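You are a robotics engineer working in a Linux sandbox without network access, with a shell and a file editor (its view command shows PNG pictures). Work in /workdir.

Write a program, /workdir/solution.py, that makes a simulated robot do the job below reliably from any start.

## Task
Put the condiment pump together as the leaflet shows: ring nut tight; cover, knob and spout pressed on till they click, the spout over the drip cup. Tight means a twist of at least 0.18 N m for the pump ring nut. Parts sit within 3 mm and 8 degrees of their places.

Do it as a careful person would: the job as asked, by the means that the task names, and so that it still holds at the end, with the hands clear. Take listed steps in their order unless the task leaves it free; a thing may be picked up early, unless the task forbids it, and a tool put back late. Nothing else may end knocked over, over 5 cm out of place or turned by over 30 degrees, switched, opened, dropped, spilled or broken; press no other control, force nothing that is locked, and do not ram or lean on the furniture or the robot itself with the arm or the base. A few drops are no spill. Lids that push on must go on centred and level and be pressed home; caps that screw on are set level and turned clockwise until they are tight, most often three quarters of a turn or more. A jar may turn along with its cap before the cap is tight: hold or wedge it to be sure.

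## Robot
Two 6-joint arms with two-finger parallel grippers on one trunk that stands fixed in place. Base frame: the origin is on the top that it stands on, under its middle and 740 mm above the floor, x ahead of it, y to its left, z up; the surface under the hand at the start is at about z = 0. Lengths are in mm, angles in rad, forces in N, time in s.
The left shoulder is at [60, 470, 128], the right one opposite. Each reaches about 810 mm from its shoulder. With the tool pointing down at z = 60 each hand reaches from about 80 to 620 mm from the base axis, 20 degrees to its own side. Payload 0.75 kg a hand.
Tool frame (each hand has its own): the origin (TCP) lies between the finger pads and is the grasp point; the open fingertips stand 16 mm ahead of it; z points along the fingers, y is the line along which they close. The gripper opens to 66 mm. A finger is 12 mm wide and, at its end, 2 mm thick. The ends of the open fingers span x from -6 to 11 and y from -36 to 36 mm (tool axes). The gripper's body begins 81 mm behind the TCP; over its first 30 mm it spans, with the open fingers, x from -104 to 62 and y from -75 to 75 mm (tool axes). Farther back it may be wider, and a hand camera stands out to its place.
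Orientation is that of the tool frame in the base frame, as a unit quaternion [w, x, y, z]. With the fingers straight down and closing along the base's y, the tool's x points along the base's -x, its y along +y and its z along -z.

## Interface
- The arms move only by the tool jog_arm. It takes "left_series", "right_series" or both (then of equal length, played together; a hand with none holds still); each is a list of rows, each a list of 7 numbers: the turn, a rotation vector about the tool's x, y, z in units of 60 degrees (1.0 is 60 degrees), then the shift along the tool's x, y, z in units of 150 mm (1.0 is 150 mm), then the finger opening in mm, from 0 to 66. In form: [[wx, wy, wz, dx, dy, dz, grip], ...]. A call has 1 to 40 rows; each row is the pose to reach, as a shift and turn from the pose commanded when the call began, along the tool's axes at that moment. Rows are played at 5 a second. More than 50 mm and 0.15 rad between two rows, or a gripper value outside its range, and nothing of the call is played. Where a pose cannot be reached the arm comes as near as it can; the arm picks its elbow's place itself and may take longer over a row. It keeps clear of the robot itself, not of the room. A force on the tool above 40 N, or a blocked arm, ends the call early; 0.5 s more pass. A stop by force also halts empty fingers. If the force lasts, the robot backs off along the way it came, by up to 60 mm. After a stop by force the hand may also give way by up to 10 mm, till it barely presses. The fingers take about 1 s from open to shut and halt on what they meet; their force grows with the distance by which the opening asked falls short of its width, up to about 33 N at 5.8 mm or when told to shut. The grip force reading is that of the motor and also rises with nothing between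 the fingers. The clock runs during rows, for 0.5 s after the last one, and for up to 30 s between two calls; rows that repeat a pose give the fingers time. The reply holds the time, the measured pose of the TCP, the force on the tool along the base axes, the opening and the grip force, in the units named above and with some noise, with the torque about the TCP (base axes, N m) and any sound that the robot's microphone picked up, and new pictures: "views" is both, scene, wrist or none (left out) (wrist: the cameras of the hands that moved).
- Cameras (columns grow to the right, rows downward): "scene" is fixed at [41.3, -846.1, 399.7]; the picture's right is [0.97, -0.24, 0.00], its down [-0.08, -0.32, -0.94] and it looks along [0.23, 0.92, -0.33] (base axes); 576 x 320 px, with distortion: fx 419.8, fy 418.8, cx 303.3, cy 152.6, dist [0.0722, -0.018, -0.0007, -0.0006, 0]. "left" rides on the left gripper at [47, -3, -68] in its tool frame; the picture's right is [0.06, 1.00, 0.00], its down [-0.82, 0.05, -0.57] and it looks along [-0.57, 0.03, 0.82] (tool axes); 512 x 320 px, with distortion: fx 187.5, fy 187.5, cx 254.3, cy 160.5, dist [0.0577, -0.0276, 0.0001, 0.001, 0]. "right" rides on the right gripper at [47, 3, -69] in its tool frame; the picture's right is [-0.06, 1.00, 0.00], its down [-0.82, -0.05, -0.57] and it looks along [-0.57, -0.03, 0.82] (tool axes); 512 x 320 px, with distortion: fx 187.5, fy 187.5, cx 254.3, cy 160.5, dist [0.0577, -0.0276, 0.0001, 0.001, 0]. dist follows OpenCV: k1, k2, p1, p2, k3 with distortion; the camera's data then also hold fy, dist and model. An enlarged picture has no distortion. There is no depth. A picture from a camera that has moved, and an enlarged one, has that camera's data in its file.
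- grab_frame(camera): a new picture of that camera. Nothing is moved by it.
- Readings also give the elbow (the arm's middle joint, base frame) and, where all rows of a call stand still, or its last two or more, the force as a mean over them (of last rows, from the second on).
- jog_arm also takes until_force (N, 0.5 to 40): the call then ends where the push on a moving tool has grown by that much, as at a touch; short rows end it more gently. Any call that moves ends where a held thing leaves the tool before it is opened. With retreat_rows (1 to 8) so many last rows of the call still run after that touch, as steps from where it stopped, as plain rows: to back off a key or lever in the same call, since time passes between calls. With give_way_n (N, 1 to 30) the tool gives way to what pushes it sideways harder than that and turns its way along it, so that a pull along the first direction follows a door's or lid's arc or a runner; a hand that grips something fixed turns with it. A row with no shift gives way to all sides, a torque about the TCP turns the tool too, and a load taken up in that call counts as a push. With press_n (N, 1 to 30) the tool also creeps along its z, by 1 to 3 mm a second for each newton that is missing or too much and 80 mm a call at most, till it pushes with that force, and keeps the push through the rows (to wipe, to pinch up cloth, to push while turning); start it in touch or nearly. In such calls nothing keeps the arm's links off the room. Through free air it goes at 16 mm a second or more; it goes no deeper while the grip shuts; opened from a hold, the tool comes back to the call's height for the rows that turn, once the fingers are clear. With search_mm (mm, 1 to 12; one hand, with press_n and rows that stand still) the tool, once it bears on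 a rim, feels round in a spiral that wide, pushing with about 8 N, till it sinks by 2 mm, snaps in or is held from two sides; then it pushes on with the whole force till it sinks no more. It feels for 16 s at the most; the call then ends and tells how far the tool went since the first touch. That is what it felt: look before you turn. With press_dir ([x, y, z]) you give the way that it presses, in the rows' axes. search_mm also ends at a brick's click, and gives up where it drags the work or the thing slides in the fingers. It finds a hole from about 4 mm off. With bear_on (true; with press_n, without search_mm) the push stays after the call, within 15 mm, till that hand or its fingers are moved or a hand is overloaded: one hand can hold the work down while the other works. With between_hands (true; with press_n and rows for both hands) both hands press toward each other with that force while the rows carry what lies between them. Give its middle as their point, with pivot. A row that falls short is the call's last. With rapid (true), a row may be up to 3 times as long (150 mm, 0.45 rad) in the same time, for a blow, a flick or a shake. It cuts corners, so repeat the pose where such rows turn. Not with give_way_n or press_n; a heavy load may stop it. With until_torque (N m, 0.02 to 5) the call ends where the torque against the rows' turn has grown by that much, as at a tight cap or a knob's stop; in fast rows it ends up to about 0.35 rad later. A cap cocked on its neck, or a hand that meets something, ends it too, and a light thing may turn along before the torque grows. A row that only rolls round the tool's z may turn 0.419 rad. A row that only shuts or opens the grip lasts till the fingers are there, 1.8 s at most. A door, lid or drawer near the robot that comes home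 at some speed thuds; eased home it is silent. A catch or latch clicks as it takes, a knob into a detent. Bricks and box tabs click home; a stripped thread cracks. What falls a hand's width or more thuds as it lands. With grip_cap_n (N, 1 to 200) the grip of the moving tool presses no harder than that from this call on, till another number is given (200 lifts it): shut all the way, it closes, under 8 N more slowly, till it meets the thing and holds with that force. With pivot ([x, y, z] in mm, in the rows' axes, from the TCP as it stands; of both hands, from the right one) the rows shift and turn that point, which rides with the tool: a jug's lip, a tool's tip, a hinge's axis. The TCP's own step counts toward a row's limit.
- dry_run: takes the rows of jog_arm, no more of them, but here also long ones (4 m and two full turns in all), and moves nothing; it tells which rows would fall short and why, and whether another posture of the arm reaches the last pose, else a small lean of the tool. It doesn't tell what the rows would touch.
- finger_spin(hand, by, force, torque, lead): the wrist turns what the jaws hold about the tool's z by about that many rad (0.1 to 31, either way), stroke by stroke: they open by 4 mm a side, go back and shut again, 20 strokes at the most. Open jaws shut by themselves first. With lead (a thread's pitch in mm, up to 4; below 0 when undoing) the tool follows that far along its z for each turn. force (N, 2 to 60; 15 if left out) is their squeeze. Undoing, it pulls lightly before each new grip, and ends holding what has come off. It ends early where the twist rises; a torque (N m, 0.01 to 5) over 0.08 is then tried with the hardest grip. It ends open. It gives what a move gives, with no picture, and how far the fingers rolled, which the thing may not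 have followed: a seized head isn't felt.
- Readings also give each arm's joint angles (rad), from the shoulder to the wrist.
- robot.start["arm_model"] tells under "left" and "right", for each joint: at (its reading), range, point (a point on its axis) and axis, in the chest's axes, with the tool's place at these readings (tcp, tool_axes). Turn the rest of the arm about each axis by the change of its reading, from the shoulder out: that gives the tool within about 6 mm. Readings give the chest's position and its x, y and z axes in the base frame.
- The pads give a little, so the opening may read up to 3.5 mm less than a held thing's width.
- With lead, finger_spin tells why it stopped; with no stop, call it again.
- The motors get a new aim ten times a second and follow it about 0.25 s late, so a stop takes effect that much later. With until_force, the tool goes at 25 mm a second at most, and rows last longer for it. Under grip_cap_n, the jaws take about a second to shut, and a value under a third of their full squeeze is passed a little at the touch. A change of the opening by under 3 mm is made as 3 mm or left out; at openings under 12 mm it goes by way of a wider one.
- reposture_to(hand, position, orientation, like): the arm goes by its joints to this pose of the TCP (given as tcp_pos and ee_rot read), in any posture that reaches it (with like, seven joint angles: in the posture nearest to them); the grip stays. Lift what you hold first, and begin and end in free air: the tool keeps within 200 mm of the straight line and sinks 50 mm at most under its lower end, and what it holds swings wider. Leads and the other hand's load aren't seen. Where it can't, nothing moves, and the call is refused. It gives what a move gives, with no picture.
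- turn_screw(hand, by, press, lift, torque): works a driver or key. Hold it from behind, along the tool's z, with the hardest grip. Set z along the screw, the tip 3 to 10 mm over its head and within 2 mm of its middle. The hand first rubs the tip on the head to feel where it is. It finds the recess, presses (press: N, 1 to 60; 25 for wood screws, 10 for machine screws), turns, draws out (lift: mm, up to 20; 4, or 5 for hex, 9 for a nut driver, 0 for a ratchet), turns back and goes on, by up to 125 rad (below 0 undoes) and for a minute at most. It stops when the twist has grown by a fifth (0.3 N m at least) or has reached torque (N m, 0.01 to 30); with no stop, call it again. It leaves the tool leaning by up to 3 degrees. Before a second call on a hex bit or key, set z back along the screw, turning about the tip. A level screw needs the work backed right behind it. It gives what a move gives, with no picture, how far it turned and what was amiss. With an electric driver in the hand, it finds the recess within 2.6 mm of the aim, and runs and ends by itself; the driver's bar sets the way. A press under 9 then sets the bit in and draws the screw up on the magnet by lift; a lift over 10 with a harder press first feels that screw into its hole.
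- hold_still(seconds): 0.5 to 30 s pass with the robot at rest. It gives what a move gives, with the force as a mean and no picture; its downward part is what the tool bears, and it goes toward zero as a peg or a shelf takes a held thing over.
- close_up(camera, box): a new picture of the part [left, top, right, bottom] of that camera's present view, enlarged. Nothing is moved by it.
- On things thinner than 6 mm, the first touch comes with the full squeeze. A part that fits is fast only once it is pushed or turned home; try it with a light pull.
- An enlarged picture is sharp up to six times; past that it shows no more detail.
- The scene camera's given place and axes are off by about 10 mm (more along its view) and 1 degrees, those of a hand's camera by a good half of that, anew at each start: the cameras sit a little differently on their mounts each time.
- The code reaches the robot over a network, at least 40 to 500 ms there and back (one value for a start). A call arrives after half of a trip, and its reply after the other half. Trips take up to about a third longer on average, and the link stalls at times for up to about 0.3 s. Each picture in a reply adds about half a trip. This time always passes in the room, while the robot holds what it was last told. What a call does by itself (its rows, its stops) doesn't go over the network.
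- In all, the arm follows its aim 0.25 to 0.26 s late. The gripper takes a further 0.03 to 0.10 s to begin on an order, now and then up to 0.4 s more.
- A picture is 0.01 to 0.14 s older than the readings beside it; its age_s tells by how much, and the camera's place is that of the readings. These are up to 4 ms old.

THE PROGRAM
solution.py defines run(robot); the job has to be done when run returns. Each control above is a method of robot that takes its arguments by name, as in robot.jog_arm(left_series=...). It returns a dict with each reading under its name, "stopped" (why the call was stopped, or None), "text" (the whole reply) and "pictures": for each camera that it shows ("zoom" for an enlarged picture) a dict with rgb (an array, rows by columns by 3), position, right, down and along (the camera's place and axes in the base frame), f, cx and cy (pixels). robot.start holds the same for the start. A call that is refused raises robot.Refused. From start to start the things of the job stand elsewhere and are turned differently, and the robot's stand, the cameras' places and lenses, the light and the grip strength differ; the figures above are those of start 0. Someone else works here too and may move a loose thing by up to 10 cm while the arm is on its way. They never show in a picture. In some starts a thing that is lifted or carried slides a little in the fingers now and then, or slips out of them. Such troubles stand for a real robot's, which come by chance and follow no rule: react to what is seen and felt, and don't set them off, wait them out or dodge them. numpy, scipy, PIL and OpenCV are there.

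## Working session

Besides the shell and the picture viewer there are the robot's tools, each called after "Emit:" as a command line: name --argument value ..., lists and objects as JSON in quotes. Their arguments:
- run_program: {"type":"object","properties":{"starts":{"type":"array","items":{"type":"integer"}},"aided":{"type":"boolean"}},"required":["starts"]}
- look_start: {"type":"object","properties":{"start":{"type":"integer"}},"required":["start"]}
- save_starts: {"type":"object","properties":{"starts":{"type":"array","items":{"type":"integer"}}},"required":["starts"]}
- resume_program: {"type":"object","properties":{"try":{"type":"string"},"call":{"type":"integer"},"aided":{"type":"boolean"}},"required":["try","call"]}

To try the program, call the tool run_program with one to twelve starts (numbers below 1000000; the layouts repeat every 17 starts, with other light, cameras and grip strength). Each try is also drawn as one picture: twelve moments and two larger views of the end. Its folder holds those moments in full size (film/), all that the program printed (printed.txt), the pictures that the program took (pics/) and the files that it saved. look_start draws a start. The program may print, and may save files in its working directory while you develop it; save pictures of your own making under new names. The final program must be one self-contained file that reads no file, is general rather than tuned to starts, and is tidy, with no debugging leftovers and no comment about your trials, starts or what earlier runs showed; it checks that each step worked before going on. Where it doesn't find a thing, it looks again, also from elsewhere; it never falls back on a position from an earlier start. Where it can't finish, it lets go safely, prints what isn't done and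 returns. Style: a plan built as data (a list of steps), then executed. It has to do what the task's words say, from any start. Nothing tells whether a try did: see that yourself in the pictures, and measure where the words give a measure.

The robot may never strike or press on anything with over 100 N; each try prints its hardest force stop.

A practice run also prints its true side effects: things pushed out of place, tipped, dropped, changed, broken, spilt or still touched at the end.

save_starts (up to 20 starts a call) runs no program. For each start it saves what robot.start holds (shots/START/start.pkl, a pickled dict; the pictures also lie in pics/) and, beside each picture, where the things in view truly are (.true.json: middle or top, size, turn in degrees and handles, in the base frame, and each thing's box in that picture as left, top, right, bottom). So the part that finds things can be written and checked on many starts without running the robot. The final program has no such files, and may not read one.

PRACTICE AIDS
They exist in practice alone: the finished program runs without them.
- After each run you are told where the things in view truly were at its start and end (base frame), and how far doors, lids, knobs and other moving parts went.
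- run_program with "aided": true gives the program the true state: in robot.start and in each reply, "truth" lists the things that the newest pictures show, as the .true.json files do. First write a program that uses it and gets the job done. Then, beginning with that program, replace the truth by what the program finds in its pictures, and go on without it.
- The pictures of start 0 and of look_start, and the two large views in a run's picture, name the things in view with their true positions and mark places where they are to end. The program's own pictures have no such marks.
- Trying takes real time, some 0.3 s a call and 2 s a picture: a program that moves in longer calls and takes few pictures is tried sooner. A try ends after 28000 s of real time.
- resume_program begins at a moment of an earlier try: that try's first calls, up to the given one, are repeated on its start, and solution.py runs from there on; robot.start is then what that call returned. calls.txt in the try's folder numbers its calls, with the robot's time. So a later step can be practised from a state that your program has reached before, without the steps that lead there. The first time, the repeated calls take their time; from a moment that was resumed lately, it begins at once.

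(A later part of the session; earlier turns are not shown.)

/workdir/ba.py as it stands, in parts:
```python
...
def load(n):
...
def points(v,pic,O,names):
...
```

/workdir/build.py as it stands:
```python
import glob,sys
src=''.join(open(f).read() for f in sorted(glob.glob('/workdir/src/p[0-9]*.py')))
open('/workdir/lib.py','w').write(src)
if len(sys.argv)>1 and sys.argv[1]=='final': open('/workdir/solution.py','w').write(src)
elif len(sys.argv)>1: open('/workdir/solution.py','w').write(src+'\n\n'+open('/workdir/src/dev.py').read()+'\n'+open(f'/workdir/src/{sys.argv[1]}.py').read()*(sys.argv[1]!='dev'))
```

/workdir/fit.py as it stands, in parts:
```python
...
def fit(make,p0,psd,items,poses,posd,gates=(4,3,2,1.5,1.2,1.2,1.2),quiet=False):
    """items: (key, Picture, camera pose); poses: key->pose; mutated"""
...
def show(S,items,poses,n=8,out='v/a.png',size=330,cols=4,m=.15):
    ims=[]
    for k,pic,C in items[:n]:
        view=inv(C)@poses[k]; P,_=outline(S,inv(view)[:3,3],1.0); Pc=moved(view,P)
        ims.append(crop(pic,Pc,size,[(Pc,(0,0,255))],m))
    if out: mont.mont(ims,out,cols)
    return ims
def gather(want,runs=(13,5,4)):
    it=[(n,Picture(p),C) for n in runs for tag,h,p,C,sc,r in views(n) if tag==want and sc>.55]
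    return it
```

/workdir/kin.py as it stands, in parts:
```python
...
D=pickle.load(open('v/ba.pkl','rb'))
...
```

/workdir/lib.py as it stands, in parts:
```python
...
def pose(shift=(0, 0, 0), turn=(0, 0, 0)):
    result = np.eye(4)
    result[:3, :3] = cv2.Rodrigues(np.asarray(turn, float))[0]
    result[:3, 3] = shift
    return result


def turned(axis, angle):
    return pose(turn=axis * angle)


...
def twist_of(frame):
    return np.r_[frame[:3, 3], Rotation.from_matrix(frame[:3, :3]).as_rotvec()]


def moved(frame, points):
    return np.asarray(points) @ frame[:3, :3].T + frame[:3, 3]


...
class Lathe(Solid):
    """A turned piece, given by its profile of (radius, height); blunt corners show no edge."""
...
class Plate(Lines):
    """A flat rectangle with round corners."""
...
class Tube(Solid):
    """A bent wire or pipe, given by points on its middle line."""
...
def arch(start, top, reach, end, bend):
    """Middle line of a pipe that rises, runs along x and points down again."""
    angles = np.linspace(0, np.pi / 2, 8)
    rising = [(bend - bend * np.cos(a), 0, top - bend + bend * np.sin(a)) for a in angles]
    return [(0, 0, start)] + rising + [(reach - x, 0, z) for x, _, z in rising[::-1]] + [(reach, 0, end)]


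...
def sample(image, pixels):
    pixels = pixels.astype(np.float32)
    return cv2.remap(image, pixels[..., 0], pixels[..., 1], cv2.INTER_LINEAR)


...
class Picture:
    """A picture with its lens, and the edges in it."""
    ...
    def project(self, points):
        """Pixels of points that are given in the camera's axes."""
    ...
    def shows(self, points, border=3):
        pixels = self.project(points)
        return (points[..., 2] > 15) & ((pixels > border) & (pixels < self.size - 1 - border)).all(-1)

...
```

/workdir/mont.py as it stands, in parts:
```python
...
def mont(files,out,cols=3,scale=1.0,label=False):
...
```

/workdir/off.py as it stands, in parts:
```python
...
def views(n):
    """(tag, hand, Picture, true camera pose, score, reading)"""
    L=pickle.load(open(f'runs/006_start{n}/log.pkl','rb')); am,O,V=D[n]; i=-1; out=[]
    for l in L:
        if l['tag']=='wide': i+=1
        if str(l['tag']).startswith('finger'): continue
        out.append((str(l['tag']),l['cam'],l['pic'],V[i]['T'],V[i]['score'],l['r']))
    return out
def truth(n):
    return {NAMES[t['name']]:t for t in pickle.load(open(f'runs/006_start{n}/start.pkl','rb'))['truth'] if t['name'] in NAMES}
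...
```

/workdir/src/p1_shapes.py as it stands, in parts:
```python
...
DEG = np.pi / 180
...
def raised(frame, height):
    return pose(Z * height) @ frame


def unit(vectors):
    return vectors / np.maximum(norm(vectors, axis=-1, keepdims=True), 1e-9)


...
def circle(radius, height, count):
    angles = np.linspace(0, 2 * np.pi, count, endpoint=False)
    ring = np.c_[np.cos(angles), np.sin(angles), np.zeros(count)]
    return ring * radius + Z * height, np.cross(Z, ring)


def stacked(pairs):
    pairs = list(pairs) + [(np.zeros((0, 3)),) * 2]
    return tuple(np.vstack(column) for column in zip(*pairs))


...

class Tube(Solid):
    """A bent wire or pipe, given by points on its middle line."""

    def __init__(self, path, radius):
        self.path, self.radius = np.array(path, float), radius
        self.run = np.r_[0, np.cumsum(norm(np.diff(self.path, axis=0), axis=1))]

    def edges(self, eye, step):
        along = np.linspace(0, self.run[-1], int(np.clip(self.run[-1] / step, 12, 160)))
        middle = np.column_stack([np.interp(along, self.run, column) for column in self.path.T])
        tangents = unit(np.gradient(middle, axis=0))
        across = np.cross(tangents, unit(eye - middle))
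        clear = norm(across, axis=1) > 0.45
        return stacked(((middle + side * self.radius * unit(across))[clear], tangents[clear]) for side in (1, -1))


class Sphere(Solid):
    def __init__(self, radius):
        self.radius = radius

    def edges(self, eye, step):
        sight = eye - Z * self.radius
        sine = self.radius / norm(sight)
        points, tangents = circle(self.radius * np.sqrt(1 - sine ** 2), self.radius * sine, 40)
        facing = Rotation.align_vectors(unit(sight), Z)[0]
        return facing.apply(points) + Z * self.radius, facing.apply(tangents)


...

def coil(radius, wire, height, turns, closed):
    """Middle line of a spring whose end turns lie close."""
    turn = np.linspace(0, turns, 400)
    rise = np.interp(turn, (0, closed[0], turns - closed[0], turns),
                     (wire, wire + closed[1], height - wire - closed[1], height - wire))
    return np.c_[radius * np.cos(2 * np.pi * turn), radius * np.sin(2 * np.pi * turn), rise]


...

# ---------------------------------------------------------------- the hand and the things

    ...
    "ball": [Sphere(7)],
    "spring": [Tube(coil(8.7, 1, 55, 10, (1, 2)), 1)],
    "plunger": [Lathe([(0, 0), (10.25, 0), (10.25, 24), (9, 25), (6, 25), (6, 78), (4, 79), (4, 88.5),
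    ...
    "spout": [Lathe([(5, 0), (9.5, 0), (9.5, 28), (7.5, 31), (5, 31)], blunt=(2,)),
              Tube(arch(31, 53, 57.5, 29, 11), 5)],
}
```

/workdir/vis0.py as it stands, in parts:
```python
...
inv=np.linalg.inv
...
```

View /workdir/v/a.png

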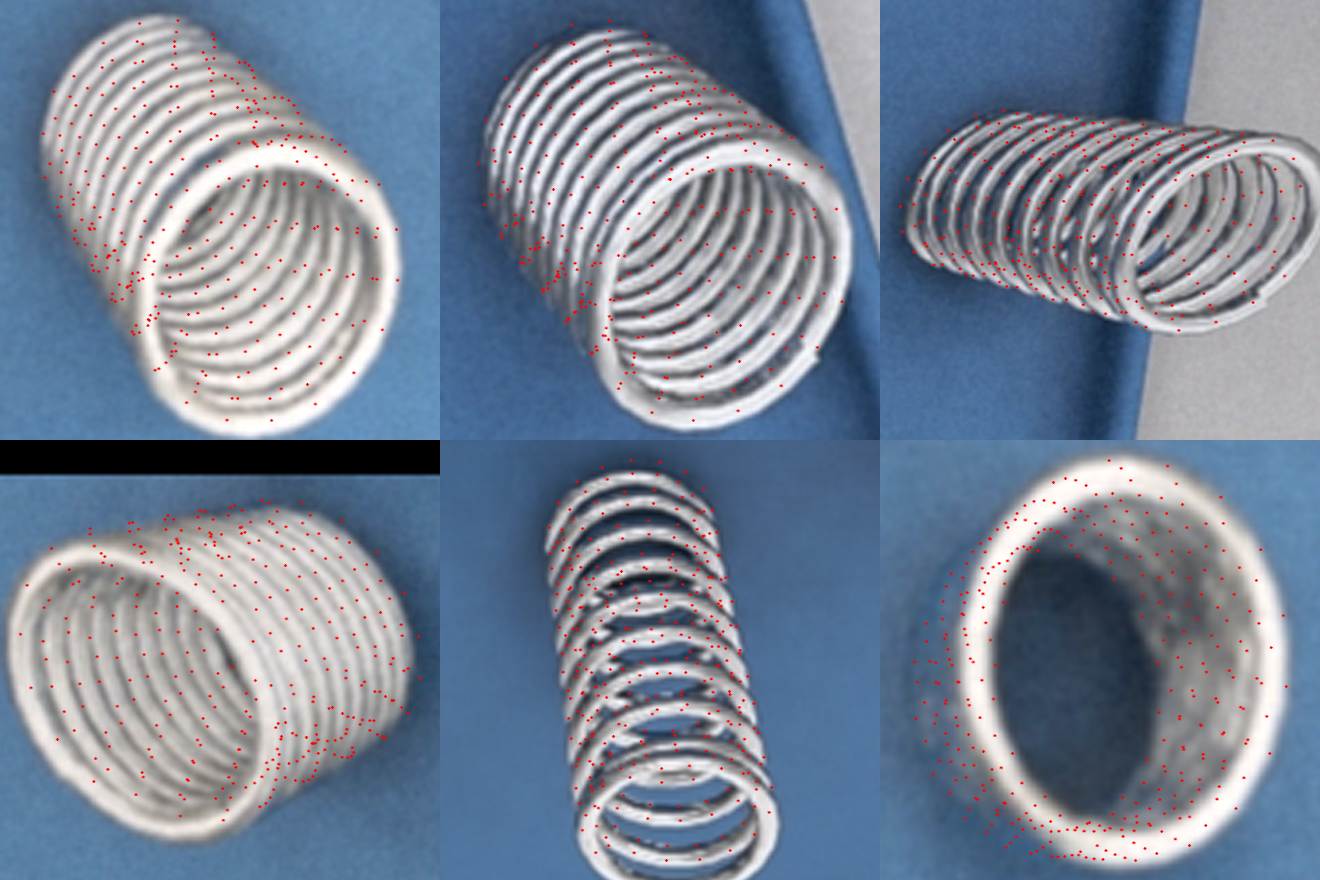

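```bash
cd /workdir; cat > t3.py <<'EOF'
from fit import *
np.set_printoptions(suppress=True,linewidth=150)
items=gather('spout'); print(len(items))
def make(p): return [Lathe([(5,0),(p[0],0),(p[0],p[1]),(p[2],p[3]),(5,p[3])]),Tube(arch(p[3],p[4],p[5],p[6],p[7]),p[8])]
p0=np.array([9.5,28,8.5,29,53,57.5,29,11,5])
B=pose((344,-369,30),Z*160*DEG)@turned(Y,9*DEG)@pose((-26.5,0,-29))
print(B.round(2))
poses={n:B.copy() for n in (13,5,4)}
items.sort(key=lambda i:norm(i[2][:3,3]-poses[i[0]][:3,3]))
ims=show(make(p0),items[::3],poses,4,out=None,m=.05)
p,q=fit(make,p0,[.3,3,.5,3,1,1,3,3,.3],items,poses,[1,1,1,.03,.03,.03],gates=(5,4,4,3,3,2,2,1.5,1.2,1.2))
for n in poses: print(twist_of(inv(B)@poses[n]).round(3))
ims+=show(make(p),items[::3],poses,8,out=None,m=.05)
mont.mont(ims,'v/a.png',4)
EOF
rm -f v/a.png; time python3 t3.py
```

```text
33
[[  -0.93   -0.34   -0.15  372.86]
 [   0.34   -0.94    0.05 -379.5 ]
 [  -0.16    0.      0.99    5.5 ]
 [   0.      0.      0.      1.  ]]
q 0.542 p [ 9.28 26.2   7.56 28.65 51.79 56.02 28.08 12.62  4.56]
[ 0.217  0.307  2.09   0.004 -0.019 -0.003]
[-0.11   0.48   1.79   0.009 -0.017 -0.002]
[ 0.003  0.357  1.918  0.004 -0.015 -0.005]
real	0m2.939s
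user	0m2.754s
sys	0m0.199s
```

View /workdir/v/a.png

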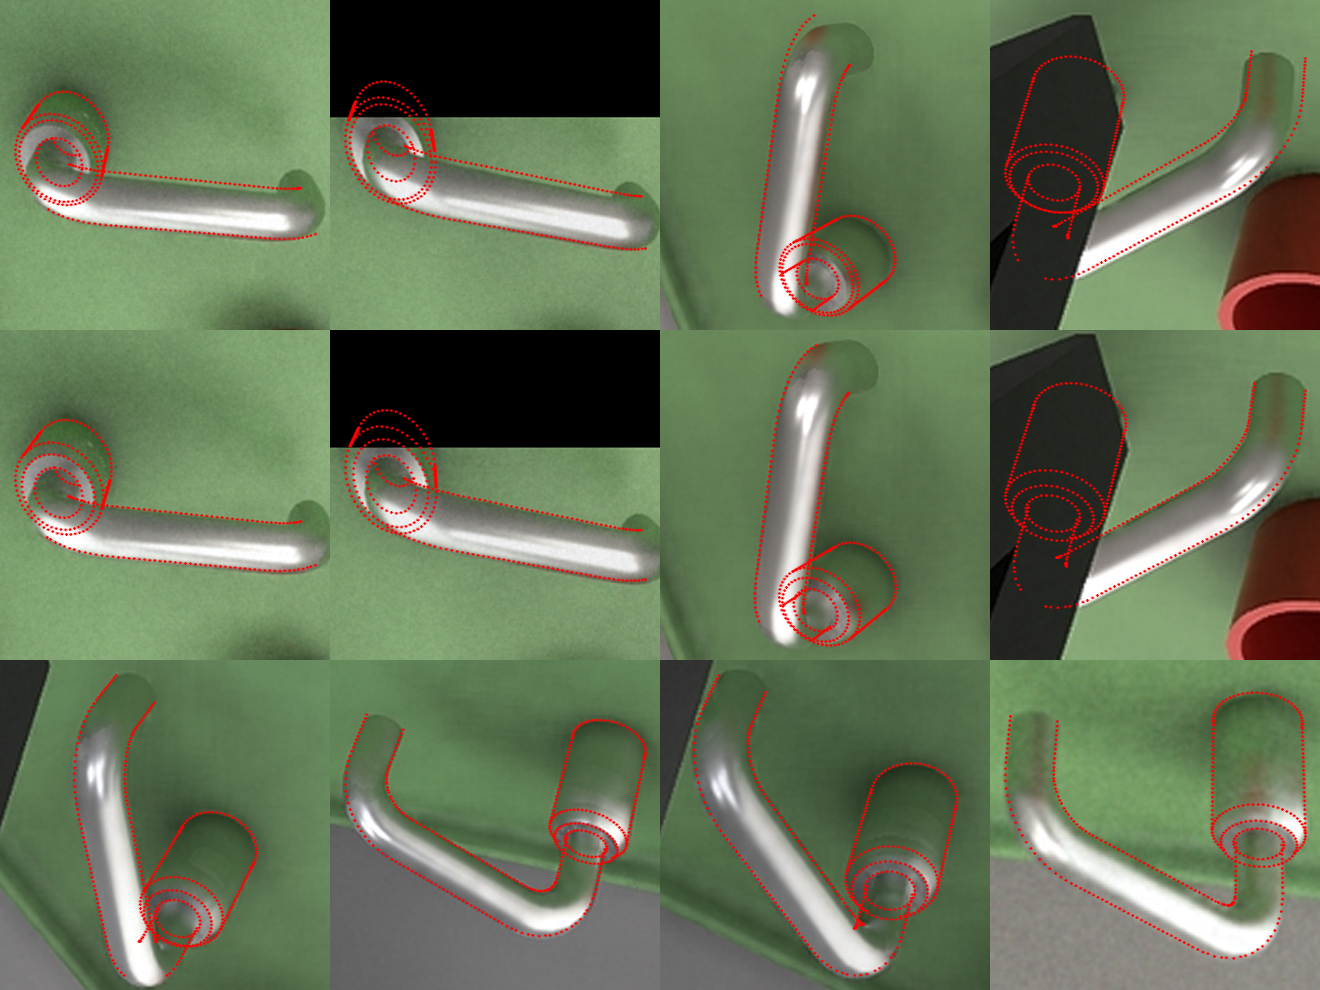

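```bash
cd /workdir; python3 - <<'EOF'
import re
s=open('src/p1_shapes.py').read()
a=s.index('class Tube(Solid):'); b=s.index('class Sphere(Solid):')
s=s[:a]+'''class Arch(Solid):
    """A pipe that rises, runs along x and points down again."""

    def __init__(self, radius, start, top, reach, end, bend):
        self.radius, self.low, self.bend = radius, max(start, end), bend
        self.corner = np.array([reach / 2 - bend, top - bend])
        angles = np.linspace(0, np.pi / 2, 8)
        rising = [(bend - bend * np.cos(a), 0, top - bend + bend * np.sin(a)) for a in angles]
        self.path = np.array([(0, 0, start)] + rising + [(reach - x, 0, z) for x, _, z in rising[::-1]]
                             + [(reach, 0, end)])
        self.run = np.r_[0, np.cumsum(norm(np.diff(self.path, axis=0), axis=1))]

    def inside(self, points):
        u = np.abs(points[..., 0] - self.path[-1, 0] / 2) - self.corner[0]
        v = points[..., 2] - self.corner[1]
        off = np.hypot(np.maximum(u, 0), np.maximum(v, 0)) + np.minimum(np.maximum(u, v), 0) - self.bend
        return (np.hypot(off, points[..., 1]) < self.radius - 0.3) & (points[..., 2] > self.low + 0.2)

    def edges(self, eye, step):
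        along = np.linspace(0, self.run[-1], int(np.clip(self.run[-1] / step, 12, 120)))
        middle = np.column_stack([np.interp(along, self.run, column) for column in self.path.T])
        tangents = unit(np.gradient(middle, axis=0))
        across = unit(np.cross(tangents, eye - middle)) * self.radius
        mouth, round_mouth = circle(self.radius, 0, int(np.clip(30 / step, 8, 30)))
        return stacked([(middle + across, tangents), (middle - across, tangents), (mouth + self.path[-1], round_mouth)])


'''+s[b:]
a=s.index('def coil('); b=s.index('# ---------------------------------------------------------------- the hand and')
s=s[:a]+s[b:]
s=s.replace('[Tube(coil(8.7, 1, 55, 10, (1, 2)), 1)]','[Lathe([(8.1, 0.8), (9.7, 0.8), (9.7, 54.2), (8.1, 54.2)])]').replace('Tube(arch(31, 53, 57.5, 29, 11), 5)','Arch(4.6, 29, 53, 56, 28, 12.6)')
open('src/p1_shapes.py','w').write(s)
s=open('off.py').read().replace("V[i]['T'],V[i]","raised(V[i]['T'],-2.2),V[i]"); open('off.py','w').write(s)
EOF
python3 build.py; cat > t3.py <<'EOF'
from fit import *
np.set_printoptions(suppress=True,linewidth=150)
ims=[]
def run(tag,make,p0,psd,poses,posd,k=2,gates=(4,3,3,2,2,1.5,1.2,1.2,1,1)):
    items=gather(tag); items.sort(key=lambda i:norm(i[2][:3,3]-poses[i[0]][:3,3])); P0={n:v.copy() for n,v in poses.items()}
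    print(tag,len(items)); p,q=fit(make,np.array(p0,float),psd,items,poses,posd,gates=gates)
    for n in poses: print('   ',twist_of(inv(P0[n])@poses[n]).round(3))
    ims.extend(show(make(p),items[2::7],poses,k,out=None,m=.03,size=440))
B=pose((344,-369,30),Z*160*DEG)@turned(Y,9*DEG)@pose((-26.5,0,-29))
run('spout',lambda p:[Lathe([(5,0),(p[0],0),(p[0],p[1]),(p[2],p[3]),(p[8],p[3])]),Arch(p[8],p[3],p[4],p[5],p[6],p[7])],[9.3,26.2,7.6,28.7,52,56,28,12.6,4.6],[.3,3,.5,3,1,1,3,3,.3],{n:B.copy() for n in D},[1,1,1,.03,.03,.03],3)
stand=lambda name,z=4:{n:pose(np.r_[truth(n)[name]['centre'][:2],z]) for n in D}
run('spring',lambda p:[Lathe([(p[0],p[2]),(p[1],p[2]),(p[1],p[3]),(p[0],p[3])])],[8.1,9.7,.8,54.2],[.3]*4,stand('spring'),[.4,.4,.02,.002,.002,.001],3)
run('barrel',lambda p:[Lathe([(0, 0), (13.5, 0), (p[0], 1), (p[0], p[1]), (p[2], p[1]), (p[2], p[3]), (p[4], p[3]),(11, 112), (11, 5), (0, 5)], blunt=(1, 7, 8))],[14.4,106,18.5,115,12.1],[.3,2,.3,.3,.3],stand('barrel'),[.4,.4,.02,.002,.002,.001],3)
mont.mont(ims,'v/a.png',3)
EOF
rm -f v/a.png; time python3 t3.py
```

```text
spout 33
q 0.558 p [ 9.34 25.72  7.5  28.48 51.7  56.01 29.71 12.12  4.65]
    [ 0.465  0.481 -0.06   0.007 -0.017 -0.007]
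    [ 0.253  0.589 -0.199  0.01  -0.017 -0.005]
    [ 0.294  0.456 -0.26   0.004 -0.015 -0.007]
spring 51
q 0.764 p [ 8.04  9.66  2.07 54.14]
    [ 0.068 -0.141 -0.025  0.002  0.002  0.   ]
    [ 0.426 -0.372  0.008  0.004  0.     0.   ]
    [ 0.363 -0.256  0.022  0.002  0.003  0.   ]
barrel 63
q nan p [ 14.4 106.   18.5 115.   12.1]
    [0. 0. 0. 0. 0. 0.]
    [0. 0. 0. 0. 0. 0.]
    [0. 0. 0. 0. 0. 0.]
numpy/_core/fromnumeric.py:3860: RuntimeWarning: Mean of empty slice.
  return _methods._mean(a, axis=axis, dtype=dtype,
numpy/_core/_methods.py:144: RuntimeWarning: invalid value encountered in scalar divide
  ret = ret.dtype.type(ret / rcount)

real	0m7.860s
user	0m7.519s
sys	0m0.345s
```

View /workdir/v/a.png

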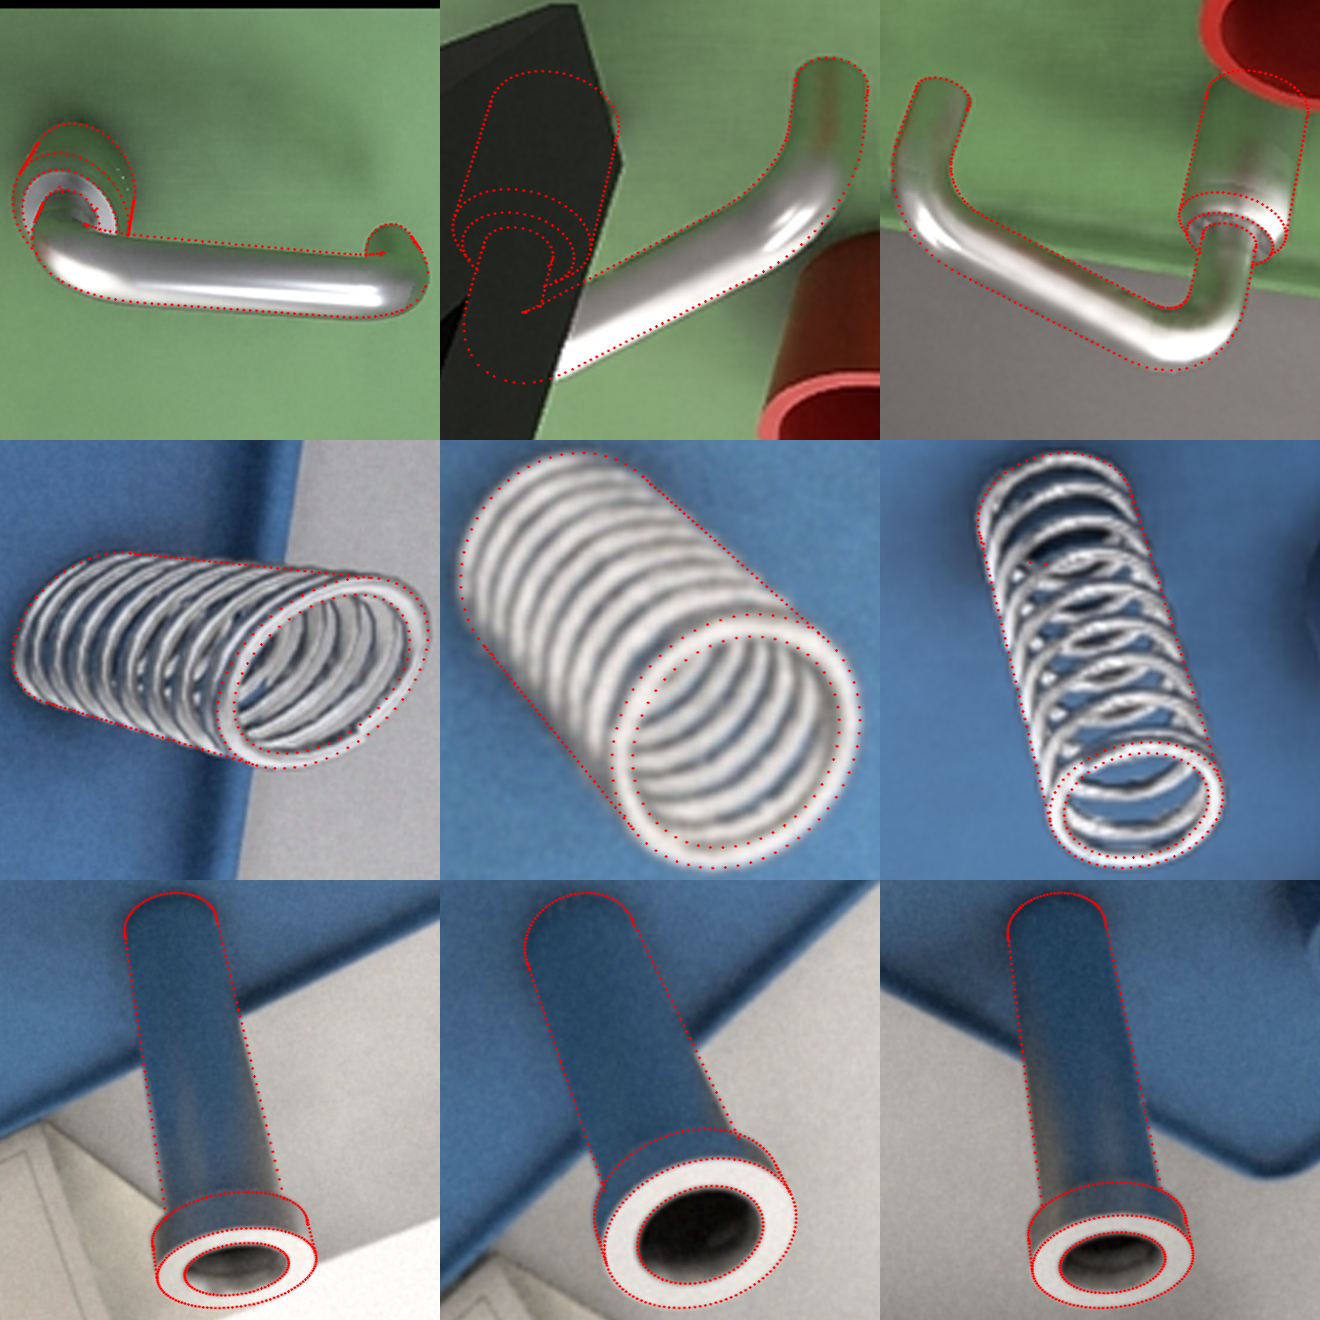

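```bash
cd /workdir; cat > t3.py <<'EOF'
from fit import *
np.set_printoptions(suppress=True,linewidth=150)
ims=[]
def run(tag,make,p0,psd,poses,posd,k=2,gates=(4,3,3,2,2,1.5,1.2,1.2,1,1),sl=slice(2,None,7)):
    items=gather(tag); items.sort(key=lambda i:norm(i[2][:3,3]-poses[i[0]][:3,3])); P0={n:v.copy() for n,v in poses.items()}
    print(tag,len(items)); p,q=fit(make,np.array(p0,float)+.013,psd,items,poses,posd,gates=gates)
    for n in poses: print('   ',twist_of(inv(P0[n])@poses[n]).round(3))
    ims.extend(show(make(p),items[sl],poses,k,out=None,m=.03,size=440))
stand=lambda name,z=4,yaw=0:{n:pose(np.r_[truth(n)[name]['centre'][:2],z],Z*(truth(n)[name]['yaw']+yaw)*DEG) for n in D}
S=[.4,.4,.02,.002,.002,.01]
print([truth(n)['cover'] for n in D])
run('barrel',lambda p:[Lathe([(0, 0), (13.5, 0), (p[0], 1), (p[0], p[1]), (p[2], p[1]), (p[2], p[3]), (p[4], p[3]),(11, 112), (11, 5), (0, 5)], blunt=(1, 7, 8))],[14.4,106.3,18.5,115,12.1],[.3,2,.3,.3,.3],stand('barrel'),S,0)
run('cover',lambda p:[Lathe([(49, 0), (51.5, 0), (51.5, p[0]), (p[1], p[0]), (p[1], p[2]), (p[3], p[2]), (p[3], p[4]), (p[5], p[4]),(15.3, 30), (15.3, 8), (49, 8)], blunt=(8,)),
   Lathe([(2, p[2]), (p[6], p[2]), (p[6], p[7]), (p[8], p[7])], (p[9],0))],[8,58,12.2,18.9,32,15.8,5,24,3,42],[1,.3,.3,.3,.3,.3,1,3,1,2],stand('cover',4,-90),S,3)
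J={n:v@pose((-35,0,0)) for n,v in stand('jar',0,-90).items()}
run('jar',lambda p:[Lathe([(0, 12), (p[0], p[6]), (p[0], 112), (p[1], 112), (p[1], 14), (0, 14)], blunt=(4,)),Lathe([(p[2], p[6]), (p[3], p[6]), (p[3], p[4]), (p[2], p[4])], (p[5],0)),Plate((p[7], p[8]), (p[9], p[6]), (35, 0))],[55,52.2,21.8,25,17,99.5,12,200,130,1.5],[.3,.3,1,1,1,1,.5,.5,.5,1],J,S,3,sl=slice(0,None,5))
run('plunger',lambda p:[Lathe([(0, 0), (p[0], 0), (p[0], p[1]), (p[2], p[1]), (p[2], p[3]), (p[4], p[3]), (p[4], p[5]), (0, p[5])])],[10.25,25,6,79,4,90],[.3,2,.3,2,.3,1],stand('plunger'),[.4,.4,.02,.02,.02,.01],3)
mont.mont(ims,'v/a.png',3)
EOF
rm -f v/a.png; time python3 t3.py
```

```text
[{'name': 'pump cover', 'centre': [232.0, 269.0, 20.0], 'size': [116.0, 116.0, 32.0], 'yaw': 178.0, 'tilt': 0, 'foot_top_z': [4.0, 36.0]}, {'name': 'pump cover', 'centre': [262.0, 263.0, 20.0], 'size': [116.0, 116.0, 32.0], 'yaw': 20.0, 'tilt': 0, 'foot_top_z': [4.0, 36.0]}, {'name': 'pump cover', 'centre': [219.0, 290.0, 20.0], 'size': [116.0, 116.0, 32.0], 'yaw': -90.0, 'tilt': 0, 'foot_top_z': [4.0, 36.0]}]
barrel 63
q 0.788 p [ 14.4  105.09  18.47 114.99  12.1 ]
    [-0.378  0.223 -0.024  0.001 -0.     0.   ]
    [ 0.597 -0.044 -0.045 -0.002 -0.002  0.   ]
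    [-0.173 -0.296 -0.056 -0.001  0.002 -0.   ]
cover 56
q 0.629 p [12.27 57.96 12.27 18.91 32.31 15.79  4.94 24.4   3.74 43.88]
    [-0.294 -0.104 -0.032  0.002 -0.001  0.004]
    [ 0.223  0.056  0.066 -0.     0.002  0.004]
    [-0.299  0.302 -0.017 -0.001 -0.001  0.   ]
jar 41
q 0.705 p [ 54.95  52.15  22.77  22.75  17.51  99.75  10.75 199.86 129.76   2.47]
    [-0.352  0.26   0.004  0.     0.002  0.002]
    [-0.209  0.522 -0.006  0.     0.001 -0.008]
    [ 0.268  0.256 -0.032 -0.001  0.003 -0.008]
plunger 47
q nan p [10.26 25.01  6.01 79.01  4.01 90.01]
    [0. 0. 0. 0. 0. 0.]
    [0. 0. 0. 0. 0. 0.]
    [0. 0. 0. 0. 0. 0.]
numpy/_core/fromnumeric.py:3860: RuntimeWarning: Mean of empty slice.
  return _methods._mean(a, axis=axis, dtype=dtype,
numpy/_core/_methods.py:144: RuntimeWarning: invalid value encountered in scalar divide
  ret = ret.dtype.type(ret / rcount)

real	0m22.203s
user	0m21.757s
sys	0m0.444s
```

View /workdir/v/a.png

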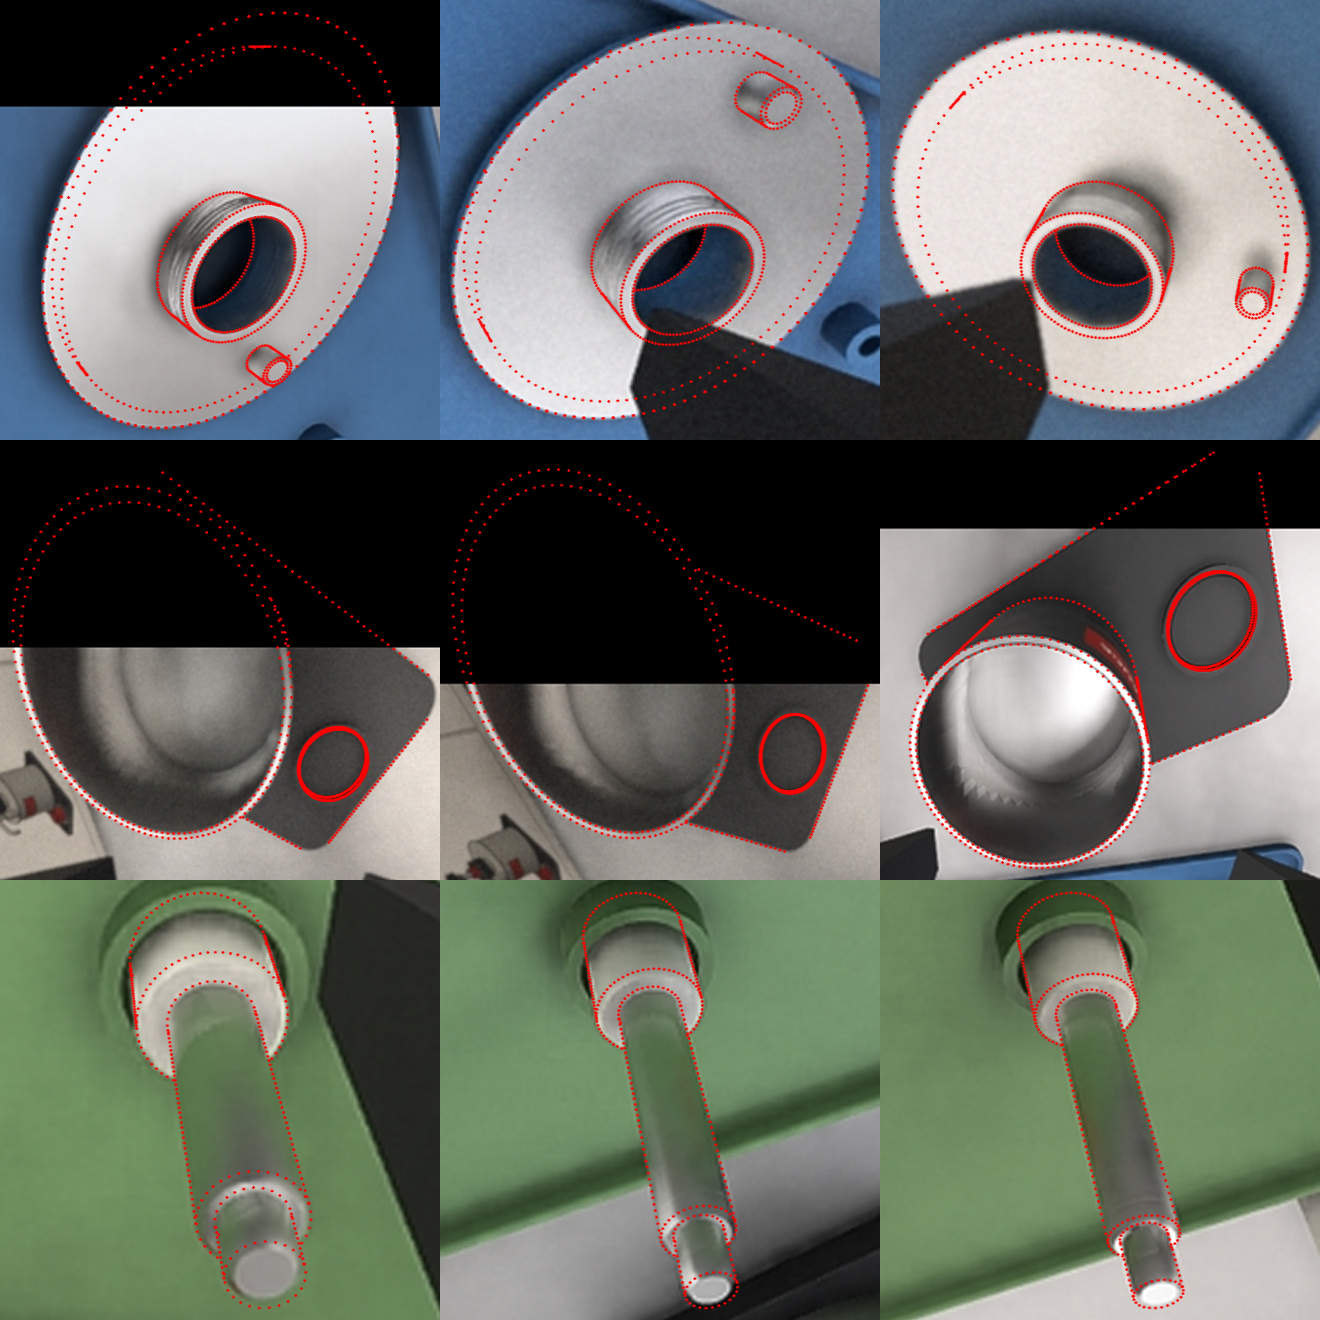

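```bash
cd /workdir; cat > t4.py <<'EOF'
from fit import *
ims=[]
for n in (13,5):
  for h,tn in (('left','blue'),('right','green')):
    O=D[n][1]; T=O[tn]; print(twist_of(T).round(3))
    x,y=np.meshgrid(np.arange(-180,180,.55),np.arange(160,-160,-.55)); P=moved(pose(T[:3,3]),np.dstack([x,y,x*0+4]))
    st=[]
    for tag,hh,p,C,sc,r in views(n):
        if hh!=h or tag!='wide' or sc<.55: continue
        pic=Picture(p); Pc=moved(inv(C),P); im=sample(pic.rgb,pic.project(Pc)).astype(float); im[~pic.shows(Pc)|(im.max(-1)<40)]=np.nan; st.append(im)
    im=np.nan_to_num(np.nanmedian(st,0))[...,::-1].astype(np.uint8).copy()
    for v in range(-150,151,50):
        cv2.putText(im,str(v),(int((v+180)/.55),12),0,.4,(0,255,255)); cv2.putText(im,str(v),(0,int((160-v)/.55)),0,.4,(0,255,255))
        for u in range(-150,151,50): cv2.circle(im,(int((v+180)/.55),int((160-u)/.55)),1,(0,255,255),-1)
    ims.append(im)
mont.mont(ims,'v/a.png',2)
EOF
rm -f v/a.png; python3 t4.py 2>/dev/null; sed -i 's/^        for name,feat in .*/        for name,feat in (("grav",[TA]),):/' kin.py; python3 kin.py 2>&1 | cut -c1-260 | tail -7; python3 -c "
import pickle
s=pickle.load(open('runs/006_start4/start.pkl','rb')); print(s['left_joint angles'],s['left_tcp_pos'],s['left_ee_rot'],s['left_finger_gap'])"; cat fr.py
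```

```text
[ 3.26706e+02  3.14634e+02  3.70000e-02 -0.00000e+00 -0.00000e+00
 -1.57100e+00]
[ 3.26897e+02 -2.94449e+02  1.00000e-02  0.00000e+00  0.00000e+00
 -1.57200e+00]
[ 3.26632e+02  3.14704e+02 -4.60000e-02 -0.00000e+00 -0.00000e+00
 -1.57100e+00]
[ 3.26917e+02 -2.94481e+02 -1.00000e-03  0.00000e+00  0.00000e+00
 -1.57200e+00]
13 left grav      [0.86 0.96 0.89 0.1  0.15 0.11] mount [-4.52  0.06 -6.09  0.22 -0.38 -0.25] off [-1.09  0.22 -0.37  1.8   0.26 -0.46] [ 0.   -0.02  0.16 -0.12 -0.18 -0.04]
13 right 26 fk-read [0.26 0.24 0.3  0.07 0.06 0.08] mount [ 47.57   2.5  -68.2   -0.47  -0.5    1.57] [0.42 0.72 0.18 0.05 0.06 0.05] meas sd [0.29 0.3  0.15 0.05 0.05 0.04]
13 right grav      [0.59 0.54 0.47 0.08 0.05 0.08] mount [ 1.09 -1.06 -5.54 -0.26  0.05  0.02] off [ 0.48 -0.69  1.91 -0.12 -1.7  -0.16] [-0.    0.03 -0.34  0.3   0.62  0.55]
5 left grav      [0.67 1.96 0.68 0.44 0.07 0.05] mount [-2.97 -0.8   9.75  0.31  0.13  0.07] off [ 1.33 -0.26 -0.53 -2.47 -0.17 -0.27] [-0.    0.04  0.04  0.52  0.16 -1.91]
5 right grav      [0.63 0.73 0.46 0.11 0.08 0.07] mount [ 3.09 -5.13  0.34 -0.39  0.2   0.17] off [ 1.12 -0.49  0.45 -1.54 -1.11  1.09] [0.   0.06 0.   0.1  0.49 0.47]
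4 left grav      [0.67 0.63 0.38 0.09 0.09 0.06] mount [-2.13 -0.24 -6.71 -0.14  0.1   0.21] off [-1.37 -0.11  0.91  2.97  0.01 -1.55] [-0.   -0.   -0.12 -0.69 -0.3  -2.02]
4 right grav      [0.58 0.59 0.76 0.1  0.09 0.1 ] mount [-2.44 -3.04  0.15  0.19  0.84  0.22] off [-1.01 -0.89  2.23  3.09 -0.3  -2.11] [-0.    0.03 -0.51  0.33  0.56 -1.21]
[1.105, 0.618, 0.0, 0.668, 0.003, 1.874, 1.098] [287.2, 17.3, 222.6] [-0.005, 0.004, 1.0, 0.008] 66.0
from kin import *
def qread(K,r,h):
    q=np.array(r[h+'_joint angles'])[J6]; T=frame(r[h+'_tcp_pos'],quat(r[h+'_ee_rot']))
    C,A,P=K.fk(q,True); J=np.c_[np.cross(A,C[:3,3]-P),A].T
    w=np.array([1/.12]*3+[1/.0008]*3); e=np.r_[T[:3,3]-C[:3,3],logr(T[:3,:3]@C[:3,:3].T)]
    dq=np.linalg.lstsq(np.vstack([J*w[:,None],np.eye(6)/.0005]),np.r_[e*w,np.zeros(6)],rcond=None)[0]
    return q+dq,J.T@np.r_[np.array(r[h+'_contact_force'])/1000,r[h+'_wrist_torque']]
if __name__=='__main__':
  img=np.full((4*200,6*280,3),255,'u1'); row=0
  for n in(3,):
    am,log=pickle.load(open(f'runs/008_start{n}/log.pkl','rb'))
    for h in('left','right'):
        K=Kin(am[h])
        for part in(log[:97],log[97:]):
            C=np.array([l[0][h] for l in part]); QT=[qread(K,l[1],h) for l in part]; Q=np.array([x[0] for x in QT]); TA=np.array([x[1] for x in QT])
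            out=[]
            for j in range(6):
                def res(x):
                    e=C[1:,j]+x[0]-Q[:-1,j]; return (Q[:-1,j]+e-np.clip(e,-x[1],x[1])-Q[1:,j])*1000
                e=(C-Q)[:,j]; x=least_squares(res,[-e.mean(),e.std()]).x; k=np.polyfit(e,TA[:,j],1)
                out.append(f'{x[0]*1e3:5.1f} {x[1]*1e3:4.1f} e{res(x).std():.2f} k{-k[0]:4.0f} n{np.std(TA[:,j]-np.polyval(k,e))/abs(k[0])*1e3:.1f} z{-k[1]/k[0]*1e3:4.1f}')
                if n==3:
                    pts=np.c_[140+j*280+(C[:,j]-C[0,j])*2500,100+row*200-e*5000].astype('i4'); cv2.polylines(img,[pts],False,(200,0,0),1)
                    for p in pts: cv2.circle(img,tuple(p),2,(0,0,255),-1)
            row+=1
            hs=[i for i,l in enumerate(part) if l[2]==2]
            print(n,h[0],' |'.join(out)); print('   creep',np.abs(Q[hs]-Q[np.array(hs)-1]).mean(0)*1e3)
  cv2.imwrite('v/a.png',img)
```

View /workdir/v/a.png

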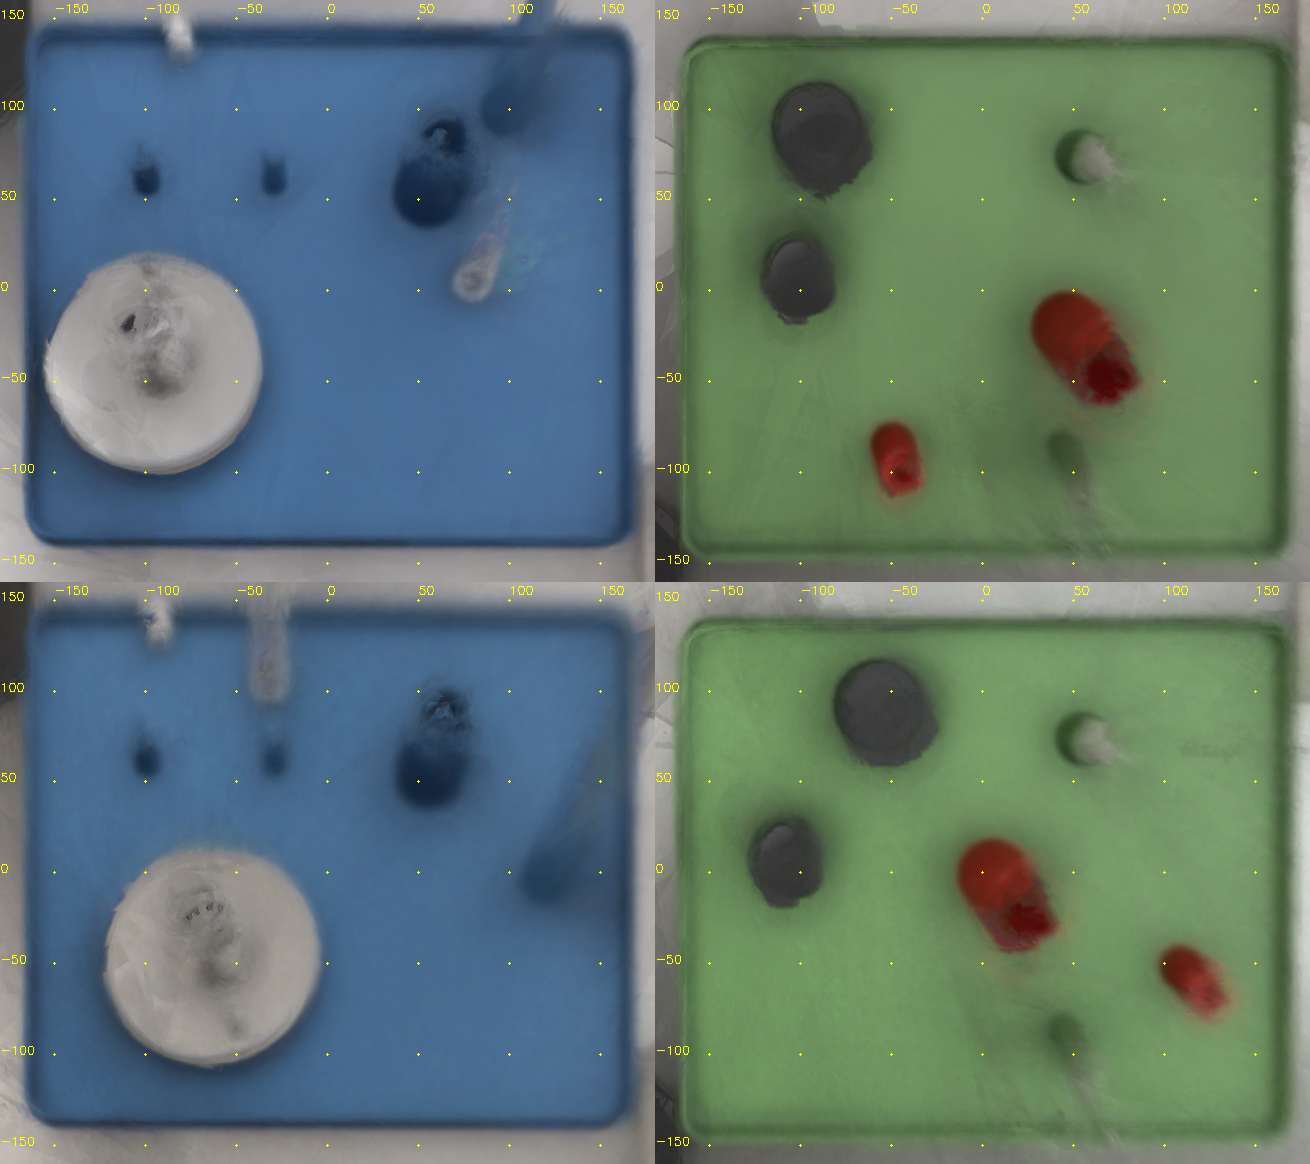

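```bash
cd /workdir; cat > t3.py <<'EOF'
from fit import *
np.set_printoptions(suppress=True,linewidth=150)
ims=[]
def run(h,tn,make,p0,psd,k=2,gates=(5,4,3,3,2,2,1.5,1.2,1.2,1,1)):
    poses={n:pose(D[n][1][tn][:3,3]*(1,1,0)) for n in D}; S=make(np.array(p0,float)); c=S[0].at
    items=[(n,Picture(p),C) for n in D for tag,hh,p,C,sc,r in views(n) if hh==h and sc>.55 and (tag!='wide' or len(p0)==4 and p0[0]>100)]
    items=[i for i in items if i[1].shows(moved(inv(i[2])@poses[i[0]],c),30) or p0[0]>100]
    items.sort(key=lambda i:norm(i[2][:3,3]-moved(poses[i[0]],c))/i[1].focal[0])
    print(len(items)); p,q=fit(make,np.array(p0,float)+np.arange(len(p0))*.013+.01,psd,items,poses,[.2,.2,.02,1e-4,1e-4,.001],gates=gates)
    ims.extend(show(make(p),items[1::3],poses,k,out=None,m=.3,size=330))
ring=lambda p:[Lathe([(p[0],4),(p[1],4),(p[1],p[2]),(p[0],p[2])],p[3:5])]
peg=lambda p:[Lathe([(0,4),(p[0],4),(p[0],p[1]),(0,p[1])],p[2:4])]
run('left','blue',ring,[16,19,30,55,55],[1,1,1,1,1])
run('left','blue',ring,[3.5,7,18,-100,60],[1,1,4,1,1])
run('left','blue',peg,[6,18,-30,60],[1,4,1,1])
run('right','green',ring,[12,15,16,55,75],[1,1,1,1,1])
run('left','blue',lambda p:[Plate(p[:2],p[2:])],[330,280,1.5,10],[1,1,1,1])
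run('right','green',lambda p:[Plate(p[:2],p[2:])],[330,280,1.5,10],[1,1,1,1])
mont.mont(ims,'v/a.png',4)
EOF
rm -f v/a.png; time python3 t3.py
```

```text
126
q 0.77 p [15.73 19.4  30.14 55.32 55.03]
78
q 0.673 p [  3.62   7.37  18.32 -99.49  59.9 ]
121
q 0.595 p [  6.36  20.33 -29.66  60.14]
86
q 0.615 p [12.13 14.97 16.06 55.04 74.53]
268
q 0.681 p [328.81 278.7    1.09  10.9 ]
312
q 0.601 p [329.77 277.43   2.12  10.27]
real	0m32.581s
user	0m30.373s
sys	0m2.195s
```

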